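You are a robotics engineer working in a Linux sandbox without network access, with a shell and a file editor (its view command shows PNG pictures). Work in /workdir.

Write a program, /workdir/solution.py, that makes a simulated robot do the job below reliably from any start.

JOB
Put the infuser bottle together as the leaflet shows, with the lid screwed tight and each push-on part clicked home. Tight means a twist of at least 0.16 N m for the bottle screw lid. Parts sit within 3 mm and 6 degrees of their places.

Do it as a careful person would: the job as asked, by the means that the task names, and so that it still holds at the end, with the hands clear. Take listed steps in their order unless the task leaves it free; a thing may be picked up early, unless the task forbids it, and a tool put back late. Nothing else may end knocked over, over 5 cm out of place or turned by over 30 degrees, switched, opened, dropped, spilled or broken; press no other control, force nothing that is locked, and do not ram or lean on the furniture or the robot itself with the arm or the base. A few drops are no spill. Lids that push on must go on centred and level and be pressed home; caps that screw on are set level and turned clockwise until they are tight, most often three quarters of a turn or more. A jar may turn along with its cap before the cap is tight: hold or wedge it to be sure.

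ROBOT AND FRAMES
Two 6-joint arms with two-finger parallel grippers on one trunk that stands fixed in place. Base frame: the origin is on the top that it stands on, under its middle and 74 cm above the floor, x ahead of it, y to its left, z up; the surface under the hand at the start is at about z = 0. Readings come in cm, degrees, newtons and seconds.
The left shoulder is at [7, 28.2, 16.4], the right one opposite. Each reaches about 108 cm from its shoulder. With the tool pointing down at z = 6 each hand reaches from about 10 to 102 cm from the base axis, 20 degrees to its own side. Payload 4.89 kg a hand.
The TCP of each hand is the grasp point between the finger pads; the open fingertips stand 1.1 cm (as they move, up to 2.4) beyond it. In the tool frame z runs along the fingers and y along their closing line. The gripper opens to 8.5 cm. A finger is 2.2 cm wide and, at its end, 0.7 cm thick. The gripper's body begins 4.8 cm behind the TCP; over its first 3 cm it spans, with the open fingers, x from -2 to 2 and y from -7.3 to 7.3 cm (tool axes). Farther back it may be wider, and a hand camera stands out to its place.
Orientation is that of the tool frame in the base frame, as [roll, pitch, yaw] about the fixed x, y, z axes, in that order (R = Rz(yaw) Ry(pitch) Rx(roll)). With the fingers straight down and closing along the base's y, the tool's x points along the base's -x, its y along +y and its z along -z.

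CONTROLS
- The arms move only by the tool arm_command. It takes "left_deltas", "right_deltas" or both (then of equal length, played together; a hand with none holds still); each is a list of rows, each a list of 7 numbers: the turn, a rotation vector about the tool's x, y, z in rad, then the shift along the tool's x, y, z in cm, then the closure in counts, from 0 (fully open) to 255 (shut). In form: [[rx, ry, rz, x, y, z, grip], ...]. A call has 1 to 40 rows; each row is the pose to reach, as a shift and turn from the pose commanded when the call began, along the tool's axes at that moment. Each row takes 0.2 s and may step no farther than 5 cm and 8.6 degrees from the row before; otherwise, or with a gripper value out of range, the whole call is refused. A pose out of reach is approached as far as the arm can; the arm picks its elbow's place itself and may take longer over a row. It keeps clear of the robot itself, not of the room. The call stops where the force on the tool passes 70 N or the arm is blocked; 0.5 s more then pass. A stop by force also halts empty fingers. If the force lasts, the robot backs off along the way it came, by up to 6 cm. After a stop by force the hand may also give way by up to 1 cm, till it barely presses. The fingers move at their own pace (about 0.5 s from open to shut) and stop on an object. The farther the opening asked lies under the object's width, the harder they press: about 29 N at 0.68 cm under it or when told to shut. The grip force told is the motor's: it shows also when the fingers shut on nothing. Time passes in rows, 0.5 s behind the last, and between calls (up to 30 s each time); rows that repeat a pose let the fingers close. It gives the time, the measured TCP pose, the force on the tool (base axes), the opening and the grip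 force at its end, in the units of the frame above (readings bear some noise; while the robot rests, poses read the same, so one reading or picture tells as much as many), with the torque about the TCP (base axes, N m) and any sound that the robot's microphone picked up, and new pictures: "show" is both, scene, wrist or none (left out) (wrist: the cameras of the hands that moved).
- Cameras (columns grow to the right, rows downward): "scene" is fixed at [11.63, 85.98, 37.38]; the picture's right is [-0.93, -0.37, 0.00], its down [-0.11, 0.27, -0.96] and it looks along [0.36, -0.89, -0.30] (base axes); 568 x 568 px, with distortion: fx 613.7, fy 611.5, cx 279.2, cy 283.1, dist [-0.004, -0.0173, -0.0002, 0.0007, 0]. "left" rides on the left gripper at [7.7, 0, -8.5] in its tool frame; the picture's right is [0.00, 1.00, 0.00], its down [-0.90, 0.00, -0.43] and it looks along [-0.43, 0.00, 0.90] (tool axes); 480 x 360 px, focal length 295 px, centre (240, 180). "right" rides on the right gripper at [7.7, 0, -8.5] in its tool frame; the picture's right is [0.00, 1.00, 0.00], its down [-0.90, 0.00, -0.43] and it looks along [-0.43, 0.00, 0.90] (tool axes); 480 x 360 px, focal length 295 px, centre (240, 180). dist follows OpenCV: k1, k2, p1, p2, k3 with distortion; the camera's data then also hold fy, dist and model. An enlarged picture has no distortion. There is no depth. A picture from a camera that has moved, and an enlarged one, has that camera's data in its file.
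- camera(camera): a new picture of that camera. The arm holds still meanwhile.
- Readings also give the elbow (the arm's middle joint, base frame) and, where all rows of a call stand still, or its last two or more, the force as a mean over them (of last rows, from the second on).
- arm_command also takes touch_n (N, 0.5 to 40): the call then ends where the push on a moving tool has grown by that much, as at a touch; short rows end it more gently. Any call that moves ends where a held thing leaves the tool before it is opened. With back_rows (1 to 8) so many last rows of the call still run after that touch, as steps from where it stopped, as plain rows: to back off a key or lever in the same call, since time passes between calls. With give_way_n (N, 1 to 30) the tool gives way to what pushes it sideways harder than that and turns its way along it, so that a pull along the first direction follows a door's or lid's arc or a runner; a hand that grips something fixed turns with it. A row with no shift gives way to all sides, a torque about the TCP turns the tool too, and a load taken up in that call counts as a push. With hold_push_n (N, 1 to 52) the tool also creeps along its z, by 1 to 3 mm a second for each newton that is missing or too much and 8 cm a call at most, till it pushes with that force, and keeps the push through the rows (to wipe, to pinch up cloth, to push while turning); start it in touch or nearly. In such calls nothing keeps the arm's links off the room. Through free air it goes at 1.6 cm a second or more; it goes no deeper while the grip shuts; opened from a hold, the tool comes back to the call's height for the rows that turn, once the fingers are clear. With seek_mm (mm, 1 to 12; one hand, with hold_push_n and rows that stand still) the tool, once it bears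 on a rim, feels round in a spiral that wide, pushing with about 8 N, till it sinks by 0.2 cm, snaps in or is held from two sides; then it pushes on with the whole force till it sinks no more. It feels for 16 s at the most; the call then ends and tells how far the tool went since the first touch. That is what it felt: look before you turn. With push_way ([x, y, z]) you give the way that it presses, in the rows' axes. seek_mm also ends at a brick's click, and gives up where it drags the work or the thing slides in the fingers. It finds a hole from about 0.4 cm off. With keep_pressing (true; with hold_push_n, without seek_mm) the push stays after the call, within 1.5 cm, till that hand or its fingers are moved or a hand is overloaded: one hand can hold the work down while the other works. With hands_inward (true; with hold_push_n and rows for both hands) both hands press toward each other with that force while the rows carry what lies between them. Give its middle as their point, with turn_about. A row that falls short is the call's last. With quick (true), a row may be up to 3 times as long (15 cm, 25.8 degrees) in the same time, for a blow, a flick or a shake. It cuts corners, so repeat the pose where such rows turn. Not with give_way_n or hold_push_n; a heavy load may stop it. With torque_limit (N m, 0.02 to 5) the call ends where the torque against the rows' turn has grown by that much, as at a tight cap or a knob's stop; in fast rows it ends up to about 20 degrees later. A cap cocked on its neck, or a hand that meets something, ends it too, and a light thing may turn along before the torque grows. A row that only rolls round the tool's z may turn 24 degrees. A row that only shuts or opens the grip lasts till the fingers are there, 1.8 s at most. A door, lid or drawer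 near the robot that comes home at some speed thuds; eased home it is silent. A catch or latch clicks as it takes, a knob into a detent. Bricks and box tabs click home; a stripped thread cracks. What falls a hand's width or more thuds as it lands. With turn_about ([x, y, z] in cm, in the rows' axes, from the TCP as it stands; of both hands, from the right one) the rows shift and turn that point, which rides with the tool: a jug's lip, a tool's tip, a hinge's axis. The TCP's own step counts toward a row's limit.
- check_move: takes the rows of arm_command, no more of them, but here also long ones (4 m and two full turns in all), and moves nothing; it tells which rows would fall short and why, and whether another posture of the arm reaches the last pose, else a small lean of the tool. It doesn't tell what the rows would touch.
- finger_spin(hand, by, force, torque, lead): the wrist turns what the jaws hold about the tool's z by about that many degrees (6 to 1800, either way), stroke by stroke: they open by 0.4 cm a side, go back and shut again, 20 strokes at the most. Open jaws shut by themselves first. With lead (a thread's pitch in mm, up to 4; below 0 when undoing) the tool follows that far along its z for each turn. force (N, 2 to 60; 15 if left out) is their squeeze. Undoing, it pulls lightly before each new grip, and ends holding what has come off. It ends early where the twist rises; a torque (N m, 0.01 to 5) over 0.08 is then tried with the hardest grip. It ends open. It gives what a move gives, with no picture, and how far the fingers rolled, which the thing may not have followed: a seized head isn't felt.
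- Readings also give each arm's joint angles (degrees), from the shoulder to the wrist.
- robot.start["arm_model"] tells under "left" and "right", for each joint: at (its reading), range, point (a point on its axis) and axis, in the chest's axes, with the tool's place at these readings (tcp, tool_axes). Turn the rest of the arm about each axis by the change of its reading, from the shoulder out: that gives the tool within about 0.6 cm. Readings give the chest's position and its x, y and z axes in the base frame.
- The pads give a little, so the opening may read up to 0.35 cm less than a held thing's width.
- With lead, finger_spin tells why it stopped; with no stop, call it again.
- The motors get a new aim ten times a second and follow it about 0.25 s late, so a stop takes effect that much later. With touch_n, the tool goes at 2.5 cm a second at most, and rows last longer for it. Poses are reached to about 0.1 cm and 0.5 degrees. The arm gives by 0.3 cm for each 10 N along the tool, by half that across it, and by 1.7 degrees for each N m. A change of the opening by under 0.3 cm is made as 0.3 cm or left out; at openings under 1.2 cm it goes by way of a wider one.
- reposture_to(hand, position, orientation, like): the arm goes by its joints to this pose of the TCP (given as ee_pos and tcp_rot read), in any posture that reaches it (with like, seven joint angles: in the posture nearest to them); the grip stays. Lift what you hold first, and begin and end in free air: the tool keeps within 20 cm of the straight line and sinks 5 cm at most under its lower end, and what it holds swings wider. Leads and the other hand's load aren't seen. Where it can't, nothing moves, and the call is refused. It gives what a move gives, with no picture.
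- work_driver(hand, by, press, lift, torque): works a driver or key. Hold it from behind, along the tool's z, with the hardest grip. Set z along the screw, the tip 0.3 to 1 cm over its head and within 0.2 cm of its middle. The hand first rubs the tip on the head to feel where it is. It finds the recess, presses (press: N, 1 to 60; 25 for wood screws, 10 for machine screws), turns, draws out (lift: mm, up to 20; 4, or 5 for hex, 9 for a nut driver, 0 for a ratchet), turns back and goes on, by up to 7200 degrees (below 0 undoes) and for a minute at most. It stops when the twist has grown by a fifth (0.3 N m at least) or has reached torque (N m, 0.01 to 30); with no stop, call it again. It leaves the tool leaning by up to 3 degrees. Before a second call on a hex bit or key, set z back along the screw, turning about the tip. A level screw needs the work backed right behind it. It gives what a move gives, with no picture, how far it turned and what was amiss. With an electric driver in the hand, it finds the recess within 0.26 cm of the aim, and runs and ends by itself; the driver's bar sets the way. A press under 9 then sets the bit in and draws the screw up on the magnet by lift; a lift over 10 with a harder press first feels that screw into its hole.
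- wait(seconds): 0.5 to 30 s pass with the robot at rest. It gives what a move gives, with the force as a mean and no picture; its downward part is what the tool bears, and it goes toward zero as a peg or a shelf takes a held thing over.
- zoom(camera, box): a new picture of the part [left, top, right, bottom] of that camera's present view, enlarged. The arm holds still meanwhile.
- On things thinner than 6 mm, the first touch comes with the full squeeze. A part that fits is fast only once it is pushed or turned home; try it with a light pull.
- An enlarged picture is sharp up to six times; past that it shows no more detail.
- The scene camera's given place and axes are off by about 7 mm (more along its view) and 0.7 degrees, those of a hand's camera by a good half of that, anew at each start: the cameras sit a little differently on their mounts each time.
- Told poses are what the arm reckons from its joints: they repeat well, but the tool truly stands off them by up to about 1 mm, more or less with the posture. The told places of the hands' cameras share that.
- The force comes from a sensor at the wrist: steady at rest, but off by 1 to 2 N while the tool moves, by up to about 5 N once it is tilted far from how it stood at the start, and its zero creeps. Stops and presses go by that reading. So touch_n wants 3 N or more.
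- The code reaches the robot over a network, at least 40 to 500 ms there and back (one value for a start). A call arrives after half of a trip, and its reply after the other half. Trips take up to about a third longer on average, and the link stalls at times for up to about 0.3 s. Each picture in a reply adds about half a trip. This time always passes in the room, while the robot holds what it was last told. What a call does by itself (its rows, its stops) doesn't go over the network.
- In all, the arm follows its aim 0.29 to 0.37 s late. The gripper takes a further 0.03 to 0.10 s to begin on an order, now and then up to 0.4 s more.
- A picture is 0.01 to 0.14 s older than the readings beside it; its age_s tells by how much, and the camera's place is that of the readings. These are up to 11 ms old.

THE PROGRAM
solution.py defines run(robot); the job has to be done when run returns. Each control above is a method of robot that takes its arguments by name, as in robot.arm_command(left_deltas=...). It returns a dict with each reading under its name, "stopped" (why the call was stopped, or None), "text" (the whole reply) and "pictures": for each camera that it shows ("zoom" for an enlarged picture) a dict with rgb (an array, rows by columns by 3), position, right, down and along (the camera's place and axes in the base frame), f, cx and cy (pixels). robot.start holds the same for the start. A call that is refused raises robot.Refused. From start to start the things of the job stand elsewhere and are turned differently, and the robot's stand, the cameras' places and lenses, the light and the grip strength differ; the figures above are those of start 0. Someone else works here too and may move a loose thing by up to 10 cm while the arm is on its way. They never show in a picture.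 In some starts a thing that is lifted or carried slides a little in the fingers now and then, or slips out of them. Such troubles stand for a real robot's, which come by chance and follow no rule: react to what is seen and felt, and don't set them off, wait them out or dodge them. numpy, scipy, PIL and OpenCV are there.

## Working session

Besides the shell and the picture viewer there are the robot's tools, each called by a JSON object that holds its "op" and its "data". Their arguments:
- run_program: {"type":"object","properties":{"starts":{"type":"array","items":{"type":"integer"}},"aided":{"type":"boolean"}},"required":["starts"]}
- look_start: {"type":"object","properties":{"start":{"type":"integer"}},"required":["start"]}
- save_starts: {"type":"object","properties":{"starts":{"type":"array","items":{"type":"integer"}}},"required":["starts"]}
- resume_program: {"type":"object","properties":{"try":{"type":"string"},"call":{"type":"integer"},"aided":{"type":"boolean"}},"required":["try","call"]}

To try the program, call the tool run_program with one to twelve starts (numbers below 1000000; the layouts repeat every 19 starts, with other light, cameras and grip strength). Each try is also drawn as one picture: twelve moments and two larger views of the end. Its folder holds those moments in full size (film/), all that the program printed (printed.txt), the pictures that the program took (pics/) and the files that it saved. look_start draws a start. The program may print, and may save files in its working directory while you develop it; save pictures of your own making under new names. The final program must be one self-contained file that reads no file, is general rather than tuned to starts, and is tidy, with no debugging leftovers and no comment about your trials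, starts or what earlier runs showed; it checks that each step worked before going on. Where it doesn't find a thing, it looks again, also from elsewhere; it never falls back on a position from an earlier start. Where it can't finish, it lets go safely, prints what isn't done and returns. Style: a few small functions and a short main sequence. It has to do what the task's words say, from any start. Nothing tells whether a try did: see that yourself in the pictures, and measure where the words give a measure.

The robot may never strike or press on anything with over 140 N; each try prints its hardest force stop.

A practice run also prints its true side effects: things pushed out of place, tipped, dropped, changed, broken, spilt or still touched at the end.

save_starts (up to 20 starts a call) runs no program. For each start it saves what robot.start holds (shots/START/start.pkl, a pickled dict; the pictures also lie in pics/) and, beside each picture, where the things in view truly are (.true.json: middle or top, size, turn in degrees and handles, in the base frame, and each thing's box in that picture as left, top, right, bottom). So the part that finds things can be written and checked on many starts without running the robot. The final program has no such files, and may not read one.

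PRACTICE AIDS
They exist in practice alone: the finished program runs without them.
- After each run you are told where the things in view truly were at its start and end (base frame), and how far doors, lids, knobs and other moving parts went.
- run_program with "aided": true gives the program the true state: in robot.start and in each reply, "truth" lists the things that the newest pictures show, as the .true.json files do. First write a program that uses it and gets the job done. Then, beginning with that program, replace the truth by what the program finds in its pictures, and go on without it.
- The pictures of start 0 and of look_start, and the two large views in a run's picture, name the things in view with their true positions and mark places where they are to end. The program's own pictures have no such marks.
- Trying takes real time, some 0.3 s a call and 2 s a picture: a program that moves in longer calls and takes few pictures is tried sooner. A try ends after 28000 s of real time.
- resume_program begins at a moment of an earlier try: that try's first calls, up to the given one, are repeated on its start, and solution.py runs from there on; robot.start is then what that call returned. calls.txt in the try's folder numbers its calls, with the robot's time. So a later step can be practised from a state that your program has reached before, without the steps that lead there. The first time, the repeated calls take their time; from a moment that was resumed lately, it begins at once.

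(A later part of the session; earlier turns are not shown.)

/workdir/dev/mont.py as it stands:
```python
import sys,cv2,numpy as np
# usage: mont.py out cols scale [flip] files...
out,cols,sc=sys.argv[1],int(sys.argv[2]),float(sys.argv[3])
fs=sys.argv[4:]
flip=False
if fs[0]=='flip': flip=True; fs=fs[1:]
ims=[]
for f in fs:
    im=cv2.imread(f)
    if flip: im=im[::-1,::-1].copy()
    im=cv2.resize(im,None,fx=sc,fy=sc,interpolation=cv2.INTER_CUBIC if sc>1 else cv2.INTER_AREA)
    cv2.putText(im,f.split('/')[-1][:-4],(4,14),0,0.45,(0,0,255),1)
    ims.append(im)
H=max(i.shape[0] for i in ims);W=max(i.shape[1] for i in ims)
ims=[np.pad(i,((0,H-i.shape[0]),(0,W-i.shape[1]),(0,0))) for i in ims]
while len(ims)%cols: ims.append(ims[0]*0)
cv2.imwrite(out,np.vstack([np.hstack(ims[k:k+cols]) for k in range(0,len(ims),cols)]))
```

View /workdir/tmp/a.png

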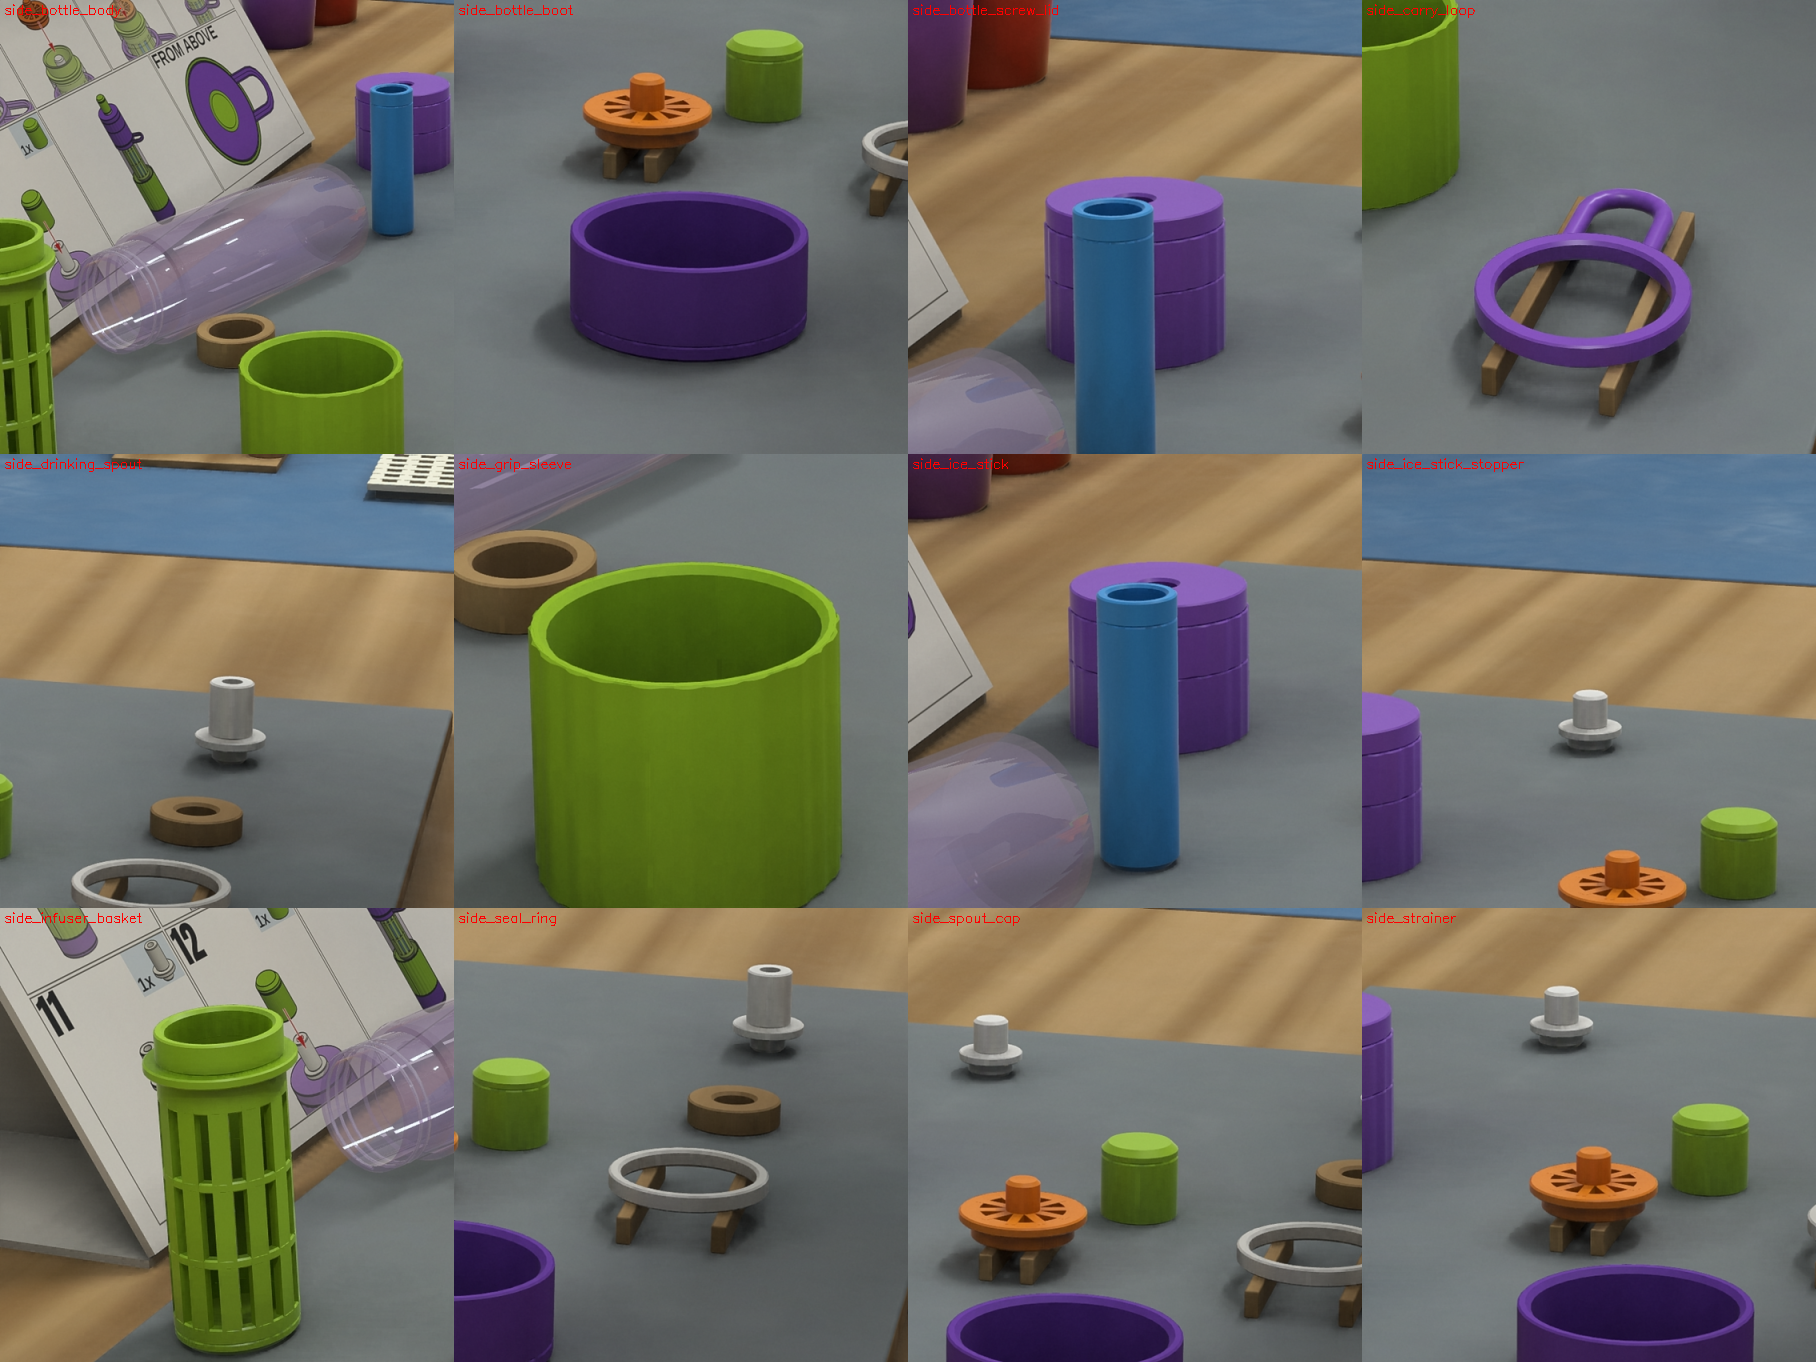

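View /workdir/tmp/b.png

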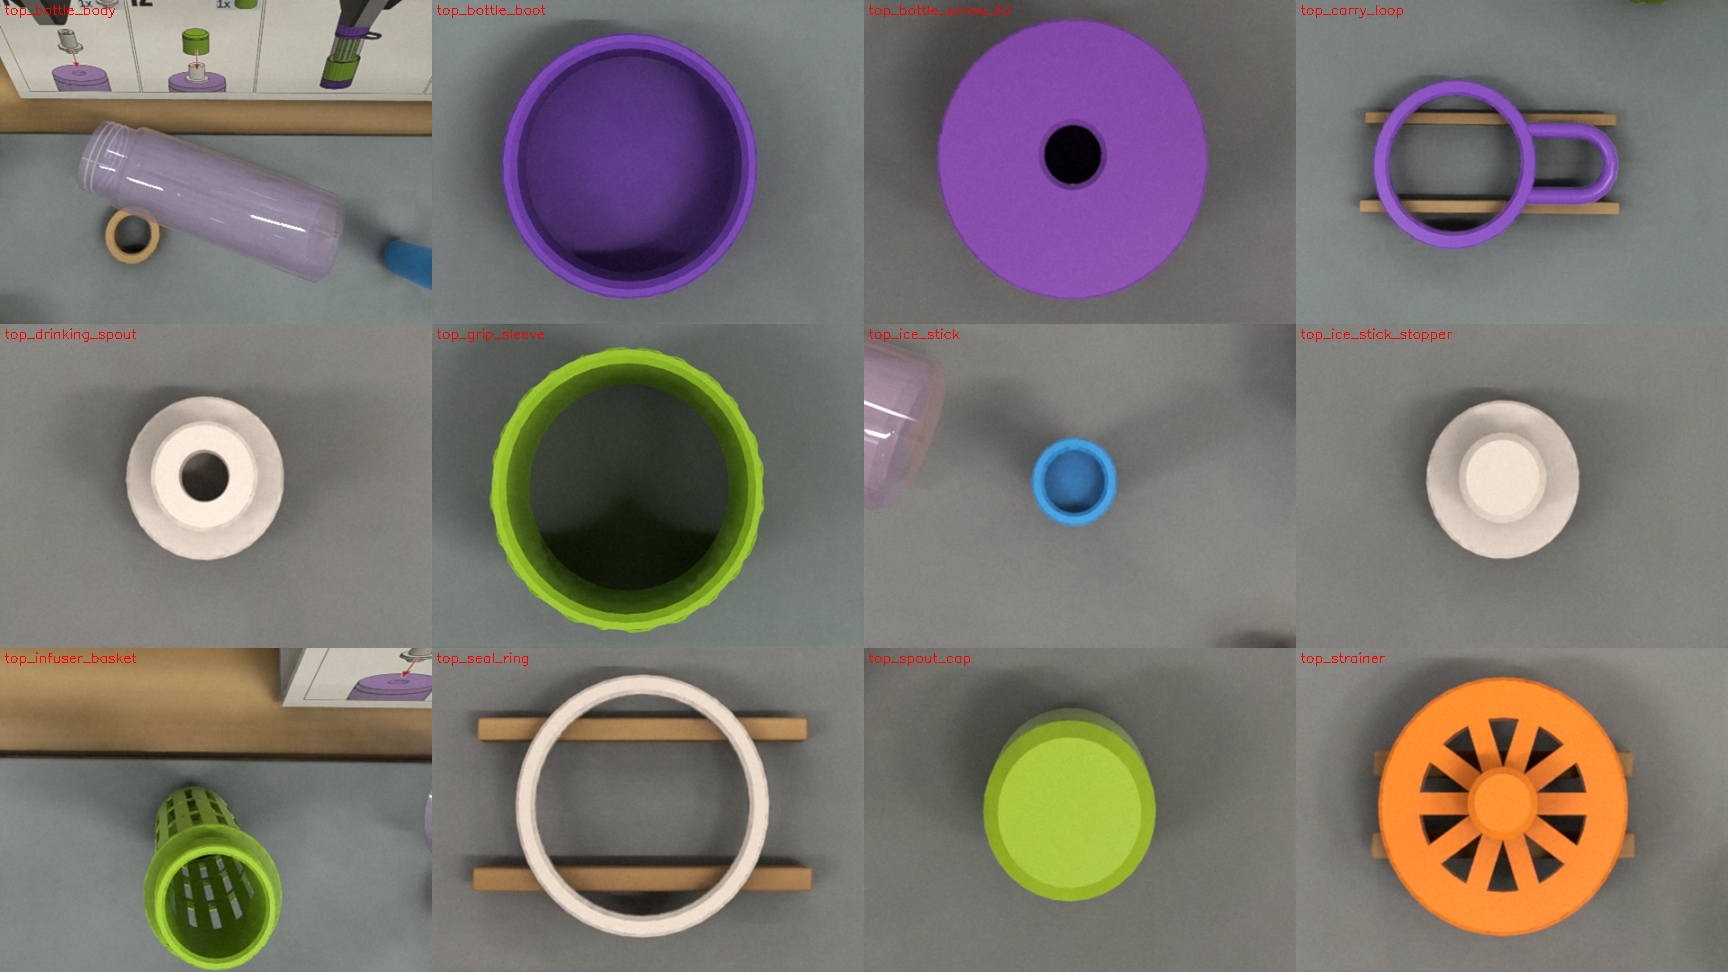

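View /workdir/tmp/c.png

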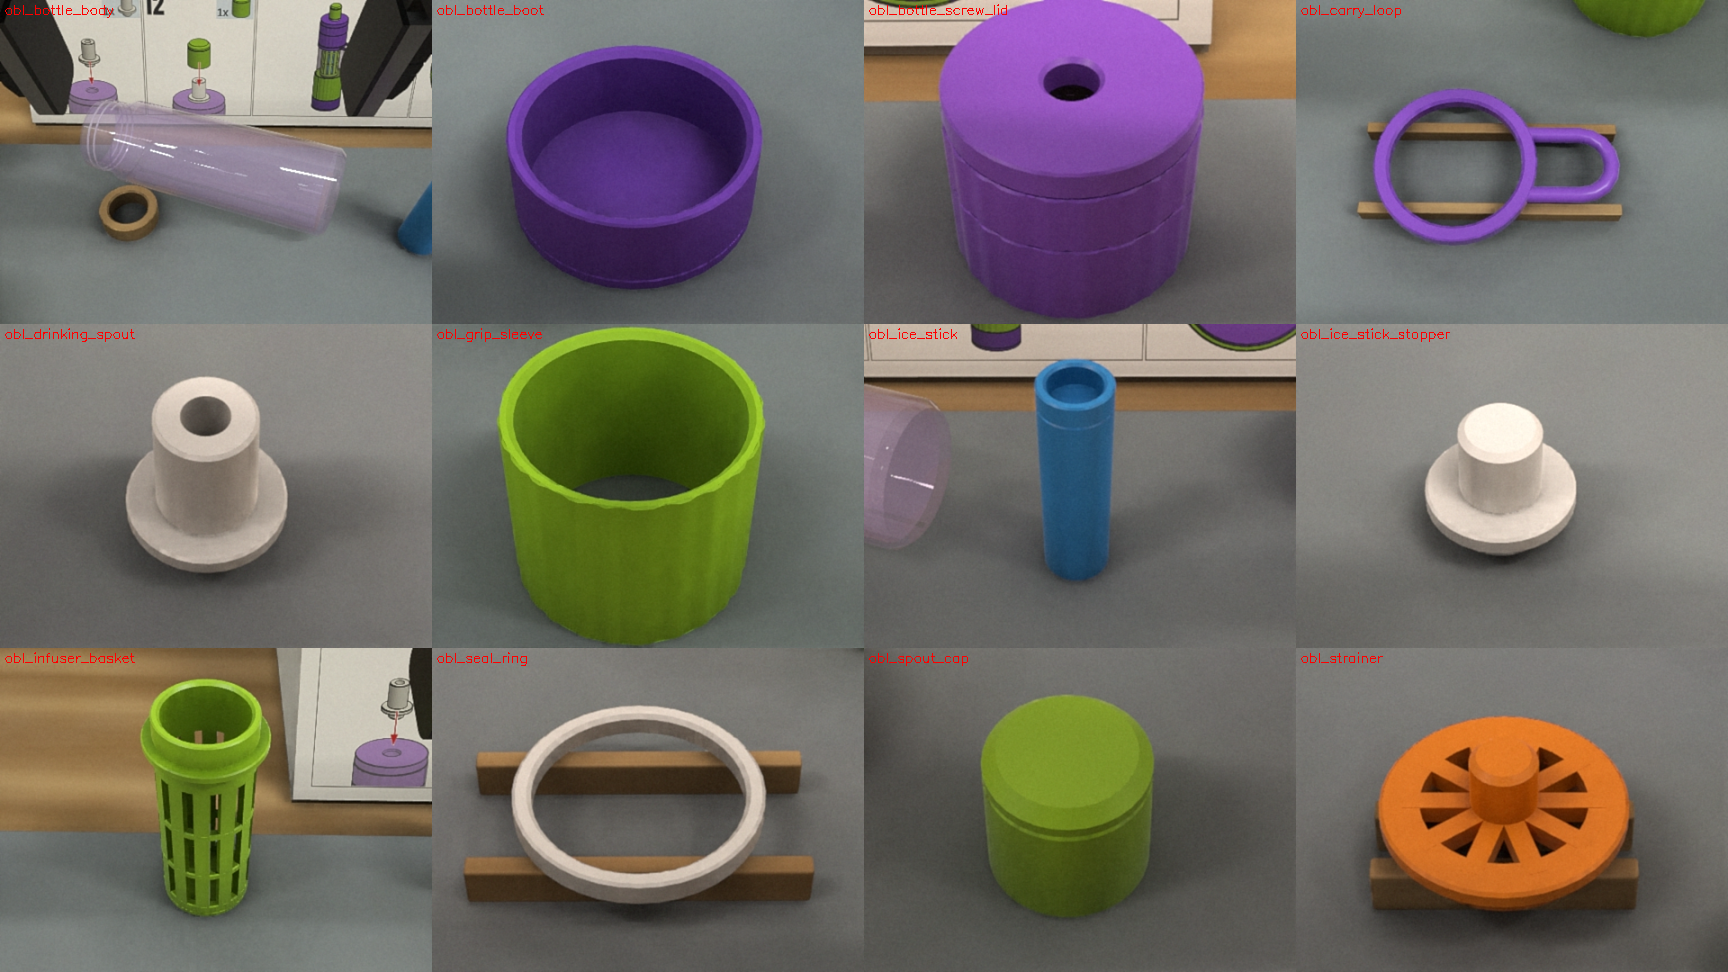

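```bash
cd /workdir; python3 -c "
import pickle,glob
for f in sorted(glob.glob('runs/004_start4/top_*.pkl')+glob.glob('runs/004_start4/obl_*.pkl')):
    p=pickle.load(open(f,'rb')); print(f[16:],p['position'],p['along'],p['f'])
"; sed -n 12,45p runs/004_start4/calls.txt; cat runs/004_start4/printed.txt
```

```text
obl_bottle_body.pkl [27.33 11.46 20.44] [ 0.6502 -0.0051 -0.7597] 430.6
obl_bottle_boot.pkl [12.45  4.17 19.06] [ 0.6501 -0.0022 -0.7599] 1074.2
obl_bottle_screw_lid.pkl [ 27.05 -13.01  20.17] [ 0.6466 -0.0017 -0.7628] 1143.5
obl_carry_loop.pkl [15.7  32.36 22.63] [ 0.4686 -0.0009 -0.8834] 712.6
obl_drinking_spout.pkl [ 11.02 -25.43  20.53] [ 0.5834 -0.0028 -0.8122] 1772.5
obl_grip_sleeve.pkl [16.81 26.69 20.37] [ 0.6493 -0.004  -0.7605] 1074.2
obl_ice_stick.pkl [23.65 -1.18 21.64] [ 0.6478  0.0026 -0.7618] 830.8
obl_ice_stick_stopper.pkl [ 22.49 -27.98  18.75] [ 0.6486  0.0021 -0.761 ] 1772.5
obl_infuser_basket.pkl [28.47 29.49 22.78] [ 6.479e-01 -6.000e-04 -7.617e-01] 664.7
obl_seal_ring.pkl [ 8.04 -8.   18.88] [ 0.6505 -0.0009 -0.7595] 1456.8
obl_spout_cap.pkl [ 17.04 -13.48  19.8 ] [ 0.5877 -0.0025 -0.8091] 1772.5
obl_strainer.pkl [16.57 -8.08 19.48] [ 6.496e-01  4.000e-04 -7.602e-01] 1743.4
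top_bottle_body.pkl [43.28 11.37 27.4 ] [ 0.2681  0.0027 -0.9634] 425.8
top_bottle_boot.pkl [28.39  4.17 25.99] [ 0.2677 -0.0021 -0.9635] 1058.2
top_bottle_screw_lid.pkl [ 43.03 -12.97  27.14] [ 0.2671 -0.004  -0.9637] 1131.4
top_carry_loop.pkl [23.87 32.41 25.92] [ 0.2695 -0.0024 -0.9629] 742.4
top_drinking_spout.pkl [ 24.14 -25.43  26.09] [ 0.2646 -0.0011 -0.9644] 1772.5
top_grip_sleeve.pkl [32.78 26.71 27.4 ] [ 0.2655 -0.001  -0.9641] 1074.2
top_ice_stick.pkl [39.6  -1.16 28.67] [ 0.2668  0.0029 -0.9637] 829.2
top_ice_stick_stopper.pkl [ 38.4  -27.88  25.69] [ 0.2694 -0.0039 -0.963 ] 1772.5
top_infuser_basket.pkl [50.9  31.68 26.98] [ 0.0744  0.0042 -0.9972] 588.4
top_seal_ring.pkl [23.96 -8.05 25.86] [ 0.2675 -0.0019 -0.9636] 1437.1
top_spout_cap.pkl [ 33.55 -13.42  25.5 ] [ 0.1874 -0.0019 -0.9823] 1772.5
top_strainer.pkl [32.52 -8.06 26.4 ] [ 0.2665 -0.001  -0.9639] 1715.3
12 4.0 s zoom
13 6.5 s arm_command
14 9.0 s arm_command
15 11.3 s arm_command
16 11.5 s camera
17 11.8 s zoom
18 13.7 s arm_command
19 13.9 s camera
20 14.3 s zoom
21 16.6 s arm_command
22 18.6 s arm_command
23 18.9 s camera
24 19.2 s zoom
25 20.7 s arm_command
26 21.0 s camera
27 21.3 s zoom
28 23.8 s arm_command
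29 26.7 s arm_command
30 27.0 s camera
31 27.3 s zoom
32 30.1 s arm_command
33 30.3 s camera
34 30.7 s zoom
35 33.6 s arm_command
36 37.0 s arm_command
37 37.2 s camera
38 37.6 s zoom
39 39.3 s arm_command
40 39.6 s camera
41 39.9 s zoom
42 43.3 s arm_command
43 46.4 s arm_command
44 46.6 s camera
45 47.0 s zoom
STOP left stopped in row 6 (left hand): the arm was blocked (hand on something outside); the commanded pose is now the measured one
```

View /workdir/runs/004_start4/film.png

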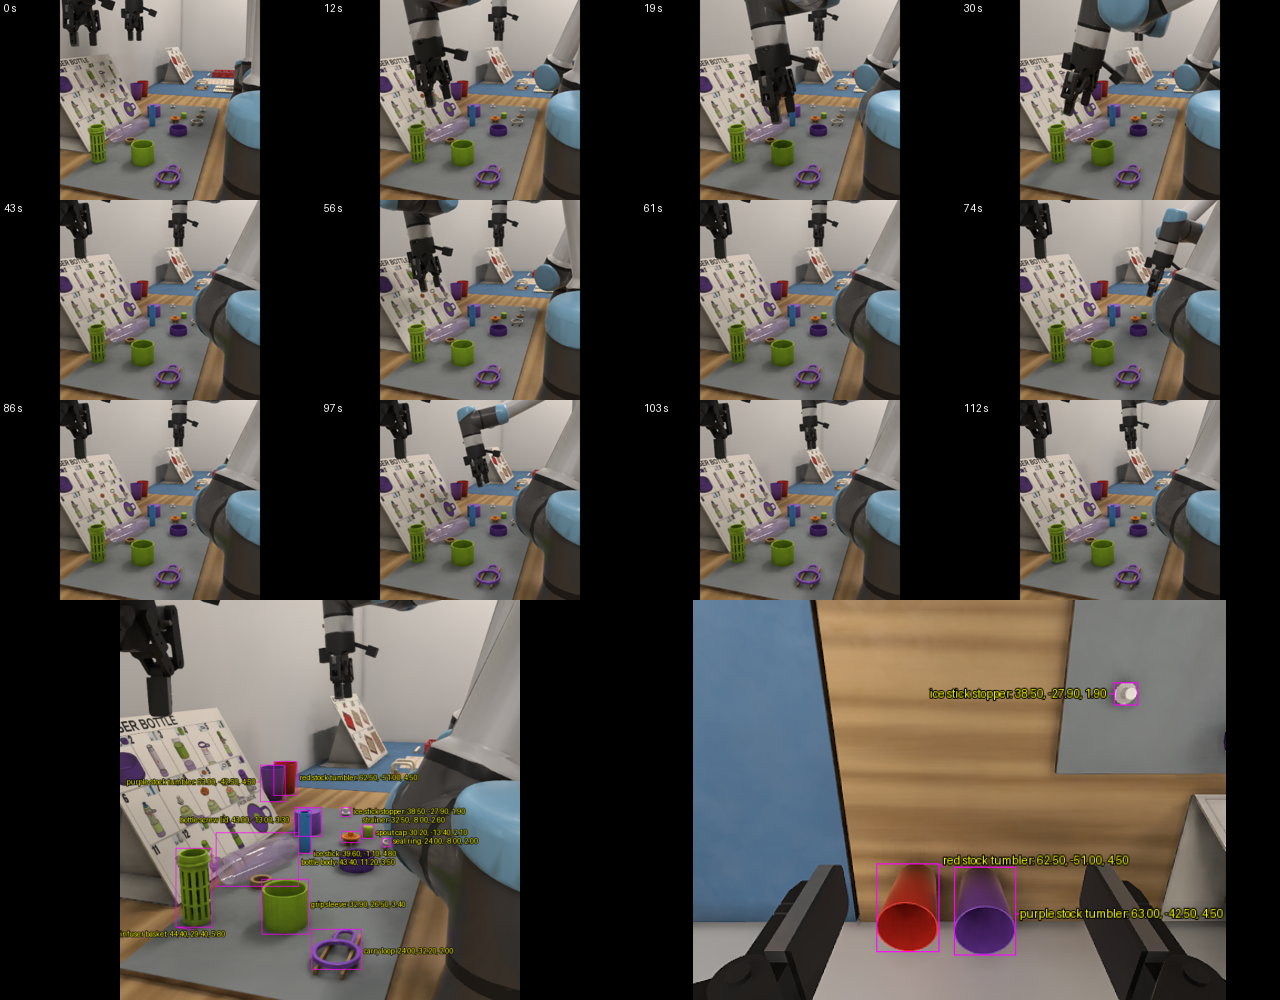

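```bash
cd /workdir; cat > dev/lib0.py <<'EOF'
import numpy as np, cv2, pickle
from scipy.spatial.transform import Rotation as Rot

def down(yaw=0.0, lean=0.0):
    """Tool orientation: fingers down, leaning ahead by lean, turned by yaw."""
    return (Rot.from_euler('z', yaw, degrees=True) * Rot.from_euler('y', 180 - lean, degrees=True)).as_matrix()

SKIP=('pictures','text','truth','chest position','chest axes')
class Hand:
    def __init__(s, robot, side):
        s.robot, s.side = robot, side
        s.take(robot.start)
        s.grip = 0 if s.width>8.3 else 255
    def take(s, r):
        s.last = r
        s.p = np.array(r[s.side + '_ee_pos'], float)
        s.R = Rot.from_euler('xyz', r[s.side + '_tcp_rot'], degrees=True).as_matrix()
        s.force = np.array(r[s.side + '_wrist_force'], float)
        s.width = r[s.side + '_width']
        s.joints = r[s.side + '_joint angles']
    def say(s, tag=''):
        r=s.last
        extra={k:v for k,v in r.items() if k not in SKIP and not k.startswith(('left','right')) and v is not None and k!='clock'}
        print(tag, r['clock'], s.side[0], s.p, r[s.side+'_tcp_rot'], 'F',s.force,'M',r[s.side+'_moment'],'w',s.width,r[s.side+'_grip_force'], extra or '')
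    def send(s, rows, **kw):
        r = s.robot.arm_command(**{s.side + '_deltas': [[float(v) for v in r] for r in rows]}, **kw)
        s.take(r)
        return r
    def move(s, p=None, R=None, grip=None, step=4.0, turn=8.0, hold=0, **kw):
        p = s.p if p is None else np.array(p, float)
        R = s.R if R is None else R
        if grip is not None: s.grip = grip
        while True:
            d = s.R.T @ (p - s.p)
            rv = Rot.from_matrix(s.R.T @ R).as_rotvec()
            n = int(max(1, np.ceil(np.linalg.norm(d) / step), np.ceil(np.degrees(np.linalg.norm(rv)) / turn)))
            rows = [[*(rv * k / n), *(d * k / n), s.grip] for k in range(1, n + 1)]
            rows += [rows[-1]] * hold
            r = s.send(rows[:40], **kw)
            if r['stopped'] and 'touch_n' not in kw: print('STOP', r['stopped'])
            if r['stopped'] or len(rows) <= 40:
                return r
    def go(s,p,R=None,**kw):
        R = s.R if R is None else R
        s.move(p,R,hold=1,**kw)
        if np.linalg.norm(s.p-p)>0.03: s.move(p,R,hold=1)
    def still(s, n=3, grip=None, **kw):
        if grip is not None: s.grip = grip
        return s.send([[0,0,0,0,0,0,s.grip]]*n, **kw)
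    def cam(s):
        return s.robot.camera(camera=s.side)['pictures'][s.side]
    def zoom(s, box):
        return s.robot.zoom(camera=s.side, box=[int(v) for v in box])['pictures']['zoom']

def proj(pic, P):
    d = np.asarray(P, float) - pic['position']
    z = d @ pic['along']
    return np.stack([pic['cx'] + pic['f'] * (d @ pic['right']) / z, pic['cy'] + pic['f'] * (d @ pic['down']) / z], -1)

def keep(name, pic):
    pickle.dump(pic, open(name + '.pkl', 'wb'))

def truth(robot, pre=None):
    r=robot.camera(camera='scene')
    T={t['name']:t for t in r['truth']}
    if pre:
        for n in pre:
            if n in T: print('   truth',n,T[n]['centre'],'tilt',T[n]['tilt'],'yaw',T[n]['yaw'],T[n]['foot_top_z'])
    return T
EOF
cat dev/lib0.py > solution.py; cat >> solution.py <<'EOF'
def run(robot):
    L, R = Hand(robot,'left'), Hand(robot,'right')
    L.move([35,30,30]); R.move([35,-30,30])
    for g in range(0,256,16):
        R.still(2,grip=g); print(g,R.width,R.last['right_grip_force'])
    R.still(2,grip=255); print(255,R.width)
    R.go([24,-10,10],down(0))
    R.go([36,-14,10],down(90))
    for g in (255,220,190,150,110,70,35,0):
        R.go([22,-9,6],down(90),grip=g)
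        R.move([22,-9,0],step=0.15,touch_n=4); R.say(f'touch {g}')
        R.move(R.p+[0,0,2])
    R.go([30,-15,30],down(0),grip=0)
    # side views of the right gripper with the left camera
    Rm=down(-90,65)
    L.move([30,30,34],down(-90,0))
    L.go(np.array([30,15,34])-Rm@[7.7,0,-8.5],Rm); L.say()
    keep('g_side_open',L.cam())
    R.go([30,-15,30],down(90))
    for g in (0,80,190,255):
        R.still(3,grip=g); p=L.cam(); keep(f'g_front_{g}',p); keep(f'g_frontz_{g}',L.zoom([120,90,360,270])); keep(f'g_own_{g}',R.cam()); R.say()
    print(robot.check_move(left_deltas=[[0,0,0,0,0,10,0],[0,0,0,0,0,100,0]]))
EOF
```

```text
(no output)
```

{"op": "run_program", "data": {"starts": [10], "aided": true}}

```text
start 10: the program ran to its end; ended at 118 s after 79 calls; force stops 0; side effects: none; picture: runs/005_start10/film.png
truly, at the start (base frame, cm): grip sleeve middle [32.0, 10.9, 3.4], turned -156.0 degrees; carry loop middle [24.0, 22.2, 2.0], turned -90.0 degrees; infuser basket middle [31.8, 26.9, 5.8], turned -99.0 degrees; ice stick middle [44.7, -0.6, 4.8], turned 112.0 degrees; seal ring middle [24.0, -18.0, 2.0], turned -90.0 degrees; bottle body middle [41.0, 15.0, 8.4], turned -90.0 degrees; ice stick stopper middle [38.6, -33.2, 1.9], turned -101.0 degrees; strainer middle [32.5, -18.0, 2.6], turned -90.0 degrees; bottle screw lid middle [38.4, -1.1, 3.3], turned 70.0 degrees; drinking spout middle [18.8, -21.6, 2.3], turned 60.0 degrees; spout cap middle [31.5, -26.7, 2.1], turned 47.0 degrees; bottle leaflet middle [59.8, -6.0, 13.3], turned -90.0 degrees; purple stock tumbler middle [63.0, -52.5, 4.5], turned 90.0 degrees; red stock tumbler middle [62.5, -61.0, 4.5], turned 90.0 degrees; bottle work board middle [32.5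, -6.0, 1.1], turned -90.0 degrees; yellow stock tumbler middle [63.5, 40.5, 4.5], turned 90.0 degrees
truly, at the end (base frame, cm): grip sleeve middle [32.0, 10.9, 3.4], turned -156.0 degrees; carry loop middle [24.0, 22.2, 2.0], turned -90.0 degrees; infuser basket middle [31.8, 26.9, 5.8], turned -99.0 degrees; ice stick middle [44.7, -0.6, 4.8], turned 112.0 degrees; seal ring middle [24.0, -18.0, 2.0], turned -90.0 degrees; bottle body middle [41.0, 15.0, 8.4], turned -90.0 degrees; strainer middle [32.5, -18.0, 2.6], turned -90.0 degrees; bottle screw lid middle [38.4, -1.1, 3.3], turned 70.0 degrees; drinking spout middle [18.8, -21.6, 2.3], turned 60.0 degrees; spout cap middle [31.5, -26.7, 2.1], turned 47.0 degrees; bottle boot middle [28.5, -6.0, 2.1], turned -90.0 degrees; bottle work board middle [32.5, -6.0, 1.1], turned -90.0 degrees; bottle leaflet middle [59.8, -6.0, 13.3], turned -90.0 degrees
 -90.0] F [-0.5 -0.1 -0.4] M [0.05, -0.07, 0.0] w 5.91 0.1 
 115.9 r [ 29.96 -14.95  30.02] [179.6, 0.1, -90.0] F [-0.6 -0.1 -0.1] M [0.04, -0.09, 0.0] w 2.19 0.0 
 117.8 r [ 29.96 -14.95  30.02] [179.6, 0.1, -90.0] F [-0.3  0.   0. ] M [0.03, -0.06, 0.01] w 0.0 21.5 
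{'stopped': None, 'text': 'left hand would fall short: row 2 (row 2: the arm would meet the other arm; short by 64.0 cm and 0.0 degrees; no clear posture reaches the last pose from here)', 'left hand would fall short': 'row 2 (row 2: the arm would meet the other arm; short by 64.0 cm and 0.0 degrees; no clear posture reaches the last pose from here)', 'truth': [{'name': 'grip sleeve', 'centre': [32.0, 10.9, 3.4], 'size': [6.0, 6.0, 5.0], 'yaw': -156.0, 'tilt': 0, 'foot_top_z': [0.9, 5.9]}, {'name': 'carry loop', 'centre': [24.0, 22.2, 2.0], 'size': [8.6, 5.6, 0.8], 'yaw': -90.0, 'tilt': 0, 'foot_top_z': [1.6, 2.4]}, {'name': 'infuser basket', 'centre': [31.8, 26.9, 5.8], 'size': [4.4, 4.4, 9.7], 'yaw': -99.0, 'tilt': 0, 'foot_top_z': [0.9, 10.6]}, {'name': 'ice stick', 'centre': [44.7, -0.6, 4.8], 'size': [2.2, 2.2, 7.7], 'yaw': 112.0, 'tilt': 0, 'foot_top_z': [0.9, 8.6]}, {'name': 'seal ring', 'centre': [24.0, -18.0, 2.0], 'size': [4.4, 4.4, 0.5], 'yaw': -90.0, 'tilt': 0, 'foot_top_z': [1.7, 2.2]}, {'name': 'bottle body', 'centre': [41.0, 15.0, 8.4], 'size': [5.2, 5.2, 15.0], 'yaw': -90.0, 'tilt': 0, 'foot_top_z': [0.9, 15.9]}, {'name': 'ice stick stopper', 'centre': [38.6, -33.2, 1.9], 'size': [2.2, 2.2, 2.0], 'yaw': -101.0, 'tilt': 0, 'foot_top_z': [0.9, 2.9]}, {'name': 'strainer', 'centre': [32.5, -18.0, 2.6], 'size': [3.7, 3.7, 1.7], 'yaw': -90.0, 'tilt': 0, 'foot_top_z': [1.7, 3.4]}, {'name': 'bottle screw lid', 'centre': [38.4, -1.1, 3.3], 'size': [5.6, 5.6, 4.7], 'yaw': 70.0, 'tilt': 0, 'foot_top_z': [0.9, 5.6]}, {'name': 'drinking spout', 'centre': [18.8, -21.6, 2.3], 'size': [2.3, 2.3, 2.7], 'yaw': 60.0, 'tilt': 0, 'foot_top_z': [0.9, 3.6]}, {'name': 'spout cap', 'centre': [31.5, -26.7, 2.1], 'size': [2.3, 2.3, 2.3], 'yaw': 47.0, 'tilt': 0, 'foot_top_z': [0.9,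 3.2]}, {'name': 'bottle boot', 'centre': [28.5, -6.0, 2.1], 'size': [6.0, 6.0, 2.4], 'yaw': -90.0, 'tilt': 0, 'foot_top_z': [0.9, 3.3]}, {'name': 'bottle work board', 'centre': [32.5, -6.0, 1.1], 'size': [76.0, 30.0, 2.1], 'yaw': -90.0, 'tilt': 0, 'foot_top_z': [0.0, 2.1]}, {'name': 'bottle leaflet', 'centre': [59.8, -6.0, 13.3], 'size': [42.0, 19.3, 26.5], 'yaw': -90.0, 'tilt': 0, 'foot_top_z': [0.0, 26.5]}], 'pictures': {}}
```

```bash
cd /workdir; head -32 runs/005_start10/printed.txt | cut -c1-260; python3 -c "
import pickle,glob,cv2
for f in glob.glob('runs/005_start10/g_*.pkl'):
    p=pickle.load(open(f,'rb')); cv2.imwrite('tmp/'+f.split('/')[-1][:-4]+'.png',cv2.convertScaleAbs(p['rgb'][::-1,::-1,::-1],alpha=1.6)); print(f,p['position'],p['along'],p['f'],p['cx'],p['cy'])
"; python3 dev/mont.py tmp/a.png 4 0.9 tmp/g_side_open.png tmp/g_front_0.png tmp/g_frontz_{0,80,190,255}.png tmp/g_own_{0,80,190,255}.png
```

```text
0 8.52 0.0
16 8.01 0.0
32 7.53 0.1
48 6.93 0.0
64 6.39 0.0
80 5.79 0.1
96 5.31 0.1
112 4.8 0.0
128 4.2 0.1
144 3.72 0.0
160 3.21 0.1
176 2.61 0.1
192 2.13 0.0
208 1.59 0.1
224 0.99 0.1
240 0.39 0.0
255 0.0
touch 255 42.0 r [22.07 -8.93  3.29] [179.9, -0.1, -90.2] F [-0.6  0.1  1.5] M [0.0, -0.07, 0.01] w 0.0 18.2 {'stopped': "stopped in row 21 (right hand): the force on the tool changed by as much as was asked; the commanded pose now lies on the row's line, as f
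touch 220 49.7 r [21.99 -8.98  3.34] [180.0, -0.1, -90.2] F [-0.1  0.3  0.4] M [0.0, -0.03, 0.01] w 1.2 0.1 {'stopped': "stopped in row 20 (right hand): the force on the tool changed by as much as was asked; the commanded pose now lies on the row's line, as fa
touch 190 57.5 r [22.1  -8.98  3.33] [-180.0, 0.4, -90.2] F [-0.4  0.   0.7] M [0.01, -0.03, 0.02] w 2.19 0.1 {'stopped': "stopped in row 21 (right hand): the force on the tool changed by as much as was asked; the commanded pose now lies on the row's line, as 
touch 150 65.4 r [22.01 -8.97  3.23] [-179.9, 0.1, -89.7] F [-0.1  0.3  0.4] M [0.01, -0.05, 0.0] w 3.48 0.0 {'stopped': "stopped in row 21 (right hand): the force on the tool changed by as much as was asked; the commanded pose now lies on the row's line, as f
touch 110 73.4 r [21.95 -8.96  3.03] [180.0, 0.0, -89.7] F [-0.3  0.3  0.7] M [-0.02, -0.05, 0.0] w 4.89 0.2 {'stopped': "stopped in row 22 (right hand): the force on the tool changed by as much as was asked; the commanded pose now lies on the row's line, as f
touch 70 81.9 r [22.   -9.    2.77] [179.7, -0.3, -90.2] F [-0.7  0.2  1.4] M [0.0, -0.05, 0.01] w 6.21 0.0 {'stopped': "stopped in row 24 (right hand): the force on the tool changed by as much as was asked; the commanded pose now lies on the row's line, as fa
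touch 35 87.5 r [21.96 -8.98  4.47] [180.0, 0.0, -90.1] F [-0.9  0.   0.9] M [0.02, -0.12, 0.02] w 7.41 0.2 {'stopped': "stopped in row 14 (right hand): the force on the tool changed by as much as was asked; the commanded pose now lies on the row's line, as fa
touch 0 94.2 r [22.02 -8.99  4.2 ] [-179.7, 0.0, -89.7] F [-0.6  0.4  1.4] M [-0.05, -0.06, 0.01] w 8.52 0.3 {'stopped': "stopped in row 15 (right hand): the force on the tool changed by as much as was asked; the commanded pose now lies on the row's line, as f
 106.3 l [30.04  4.02 37.41] [-179.7, 64.9, 90.4] F [0.1 1.  1.2] M [0.1, 0.04, -0.03] w 8.52 0.1 
 112.1 r [ 29.96 -14.95  30.03] [179.6, 0.1, -90.0] F [ 0.3 -0.1 -0.5] M [0.04, 0.03, 0.0] w 8.49 0.1 
 114.0 r [ 29.96 -14.95  30.02] [179.6, 0.1, -90.0] F [-0.5 -0.1 -0.4] M [0.05, -0.07, 0.0] w 5.91 0.1 
 115.9 r [ 29.96 -14.95  30.02] [179.6, 0.1, -90.0] F [-0.6 -0.1 -0.1] M [0.04, -0.09, 0.0] w 2.19 0.0 
 117.8 r [ 29.96 -14.95  30.02] [179.6, 0.1, -90.0] F [-0.3  0.   0. ] M [0.03, -0.06, 0.01] w 0.0 21.5 
{'stopped': None, 'text': 'left hand would fall short: row 2 (row 2: the arm would meet the other arm; short by 64.0 cm and 0.0 degrees; no clear posture reaches the last pose from here)', 'left hand would fall short': 'row 2 (row 2: the arm would meet the oth
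runs/005_start10/g_own_190.pkl [ 30.   -22.68  38.43] [-0.0052  0.4307 -0.9025] 295.4 240.0 180.0
runs/005_start10/g_frontz_80.pkl [29.88 14.98 34.04] [ 0.0016 -1.      0.0069] 590.8 240.0 180.0
runs/005_start10/g_front_255.pkl [29.88 14.98 34.04] [ 0.0016 -1.      0.0069] 295.4 240.0 180.0
runs/005_start10/g_own_0.pkl [ 30.   -22.68  38.43] [-0.0051  0.4306 -0.9025] 295.4 240.0 180.0
runs/005_start10/g_own_255.pkl [ 30.   -22.68  38.42] [-0.0052  0.4307 -0.9025] 295.4 240.0 180.0
runs/005_start10/g_front_80.pkl [29.88 14.98 34.03] [ 0.0016 -1.      0.0069] 295.4 240.0 180.0
runs/005_start10/g_side_open.pkl [29.88 14.98 34.04] [ 0.0016 -1.      0.0069] 295.4 240.0 180.0
runs/005_start10/g_own_80.pkl [ 30.01 -22.68  38.43] [-0.0052  0.4307 -0.9025] 295.4 240.0 180.0
runs/005_start10/g_frontz_255.pkl [29.88 14.98 34.03] [ 0.0016 -1.      0.0069] 590.8 240.0 180.0
runs/005_start10/g_frontz_0.pkl [29.88 14.98 34.03] [ 0.0016 -1.      0.0069] 590.8 240.0 180.0
runs/005_start10/g_front_190.pkl [29.88 14.98 34.03] [ 0.0016 -1.      0.0069] 295.4 240.0 180.0
runs/005_start10/g_front_0.pkl [29.88 14.98 34.03] [ 0.0017 -1.      0.0069] 295.4 240.0 180.0
runs/005_start10/g_frontz_190.pkl [29.88 14.98 34.03] [ 0.0016 -1.      0.0069] 590.8 240.0 180.0
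```

View /workdir/tmp/a.png

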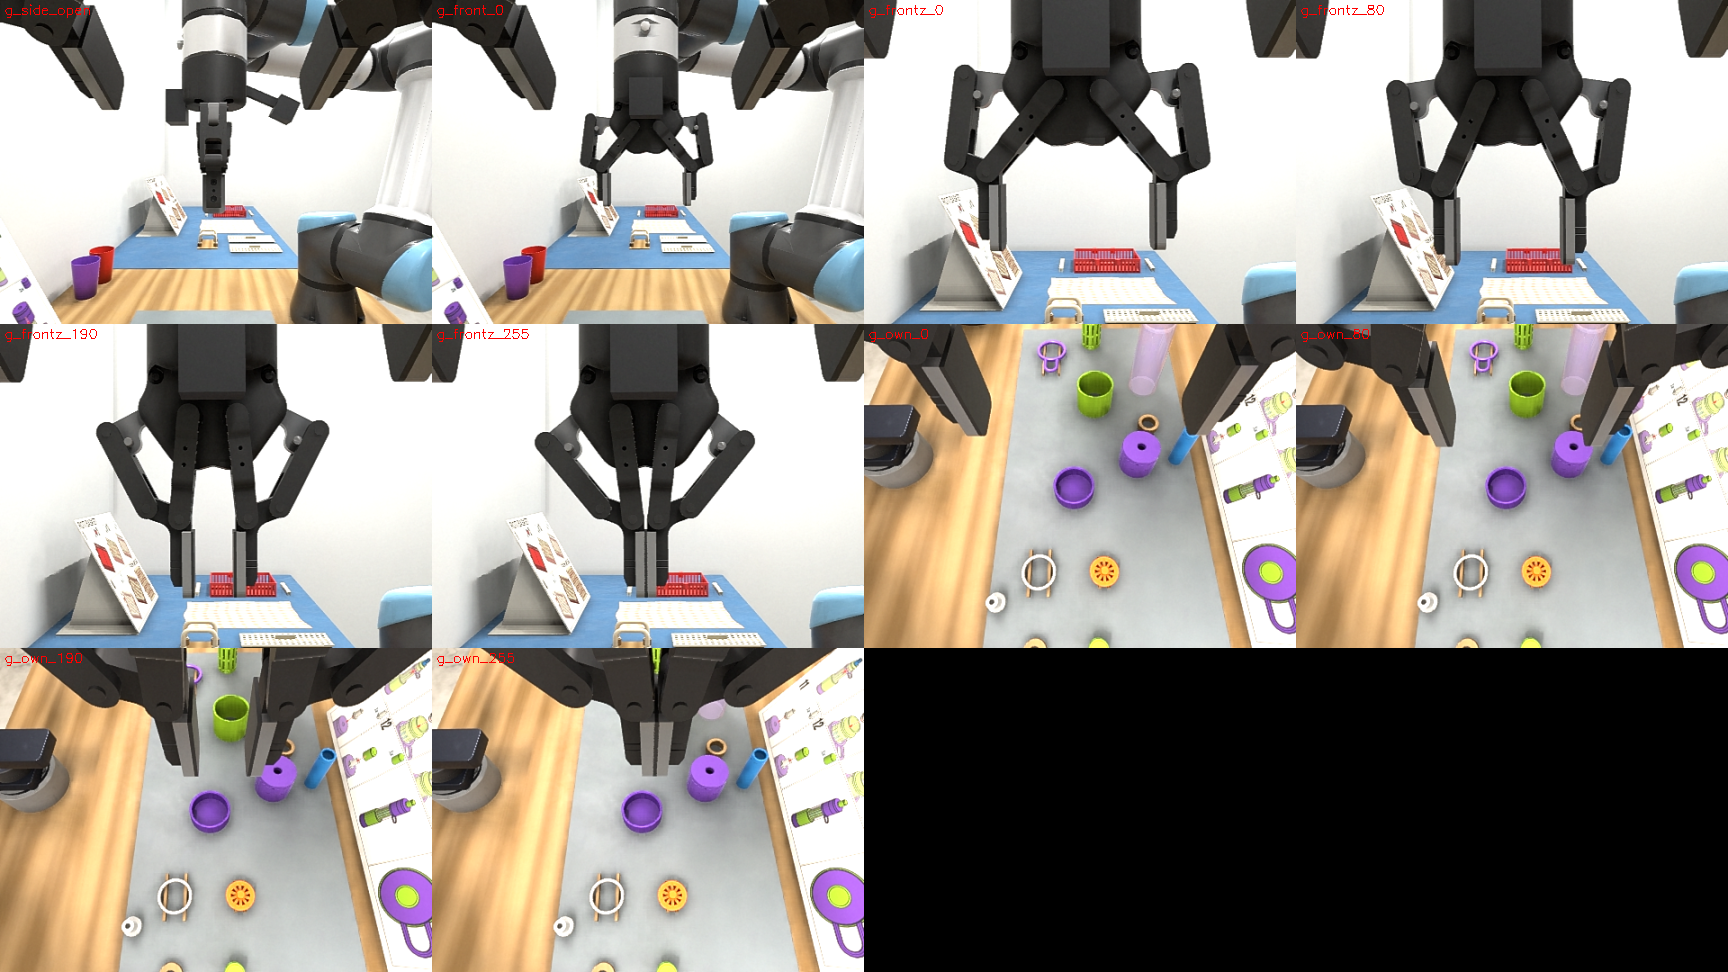

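```bash
cd /workdir; cat >> dev/lib0.py <<'EOF'

def tip(w): return np.sqrt(5.715**2-(w/2-0.6)**2)-3.265
def cnt(w): return int(np.clip(round(255*(1-w/8.5)),0,255))
def snap(robot,name,c,size=12):
    sc=robot.camera(camera='scene')['pictures']['scene']
    u=proj(sc,c); h=sc['f']*size/((c-sc['position'])@sc['along'])
    robot.zoom(camera='scene',box=[int(v) for v in (max(0,u[0]-h),max(0,u[1]-h),min(568,u[0]+h),min(568,u[1]+h))])
def pick(H,xy,ztip,w,yaw,safe=30,squeeze=1.0):
    H.move([*H.p[:2],max(H.p[2],safe)])
    H.go([*xy,safe],down(yaw),grip=cnt(w+1.4))
    H.go([*xy,ztip+tip(w)],down(yaw),step=2.5)
    H.still(4,grip=cnt(w-squeeze)); H.say('grip')
    H.move([*xy,safe]); H.say('lifted')
def side(H,c,az,dist=16,size=4):
    """look at c from the side with H's camera"""
    Rm=down(az,45); al=Rm@[-0.43,0,0.9]
    H.go(np.array(c)-dist*al-Rm@[7.7,0,-8.5],Rm)
def shot(H,c,size):
    p=H.cam(); u=proj(p,c); d=(c-p['position'])@p['along']
    h=min(180,max(30,p['f']*size/d))
    x0=np.clip(u[0]-h*4/3,0,480-h*8/3); y0=np.clip(u[1]-h,0,360-2*h)
    return H.zoom([x0,y0,x0+h*8/3,y0+2*h])
EOF
cat dev/lib0.py > solution.py; cat >> solution.py <<'EOF'
def run(robot):
    L, R = Hand(robot,'left'), Hand(robot,'right')
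    B=np.array([28.5,-6.0])
    L.move([38,20,33]); R.move([35,-40,30])
    pick(L,[41,15],14.0,4.4,-45,safe=28)
    L.go([*B,28],down(-45))
    z0=14.0+tip(L.width)
    L.go([*B,z0+3.2],down(-45))
    print('z0',z0)
    r=L.move([*B,z0-0.2],step=0.15,touch_n=4); L.say('touch'); print(r['text'])
    truth(robot,['bottle body','bottle boot'])
    for F in (8,16,24,32):
        r=L.still(8,hold_push_n=F); L.say(f'push{F}')
        truth(robot,['bottle body','bottle boot'])
    print(r['text'])
    L.still(3,grip=cnt(6.5)); L.say('open'); L.move([*B,28])
    truth(robot,['bottle body','bottle boot'])
    pick(L,[32,10.9],4.6,6.0,-45,safe=30)
    z0=4.6+tip(L.width); print('z0',z0)
    L.go([*B,30],down(-45)); 
    L.go([*B,z0+15.8],down(-45)); L.cam()
    r=L.move([*B,z0+5],step=0.2,touch_n=4); L.say('touch')
    truth(robot,['bottle body','bottle boot','grip sleeve']); L.cam()
    L.still(3,grip=cnt(7.5)); L.say('open'); L.move([*B,30])
    truth(robot,['bottle body','bottle boot','grip sleeve'])
    L.move([*(B+[0,10]),30])
    side(L,[*B,9],-90,24); L.cam(); keep('body_a',shot(L,np.array([*B,14]),3));  keep('body_b',shot(L,np.array([*B,5]),5))
EOF
```

```text
(no output)
```

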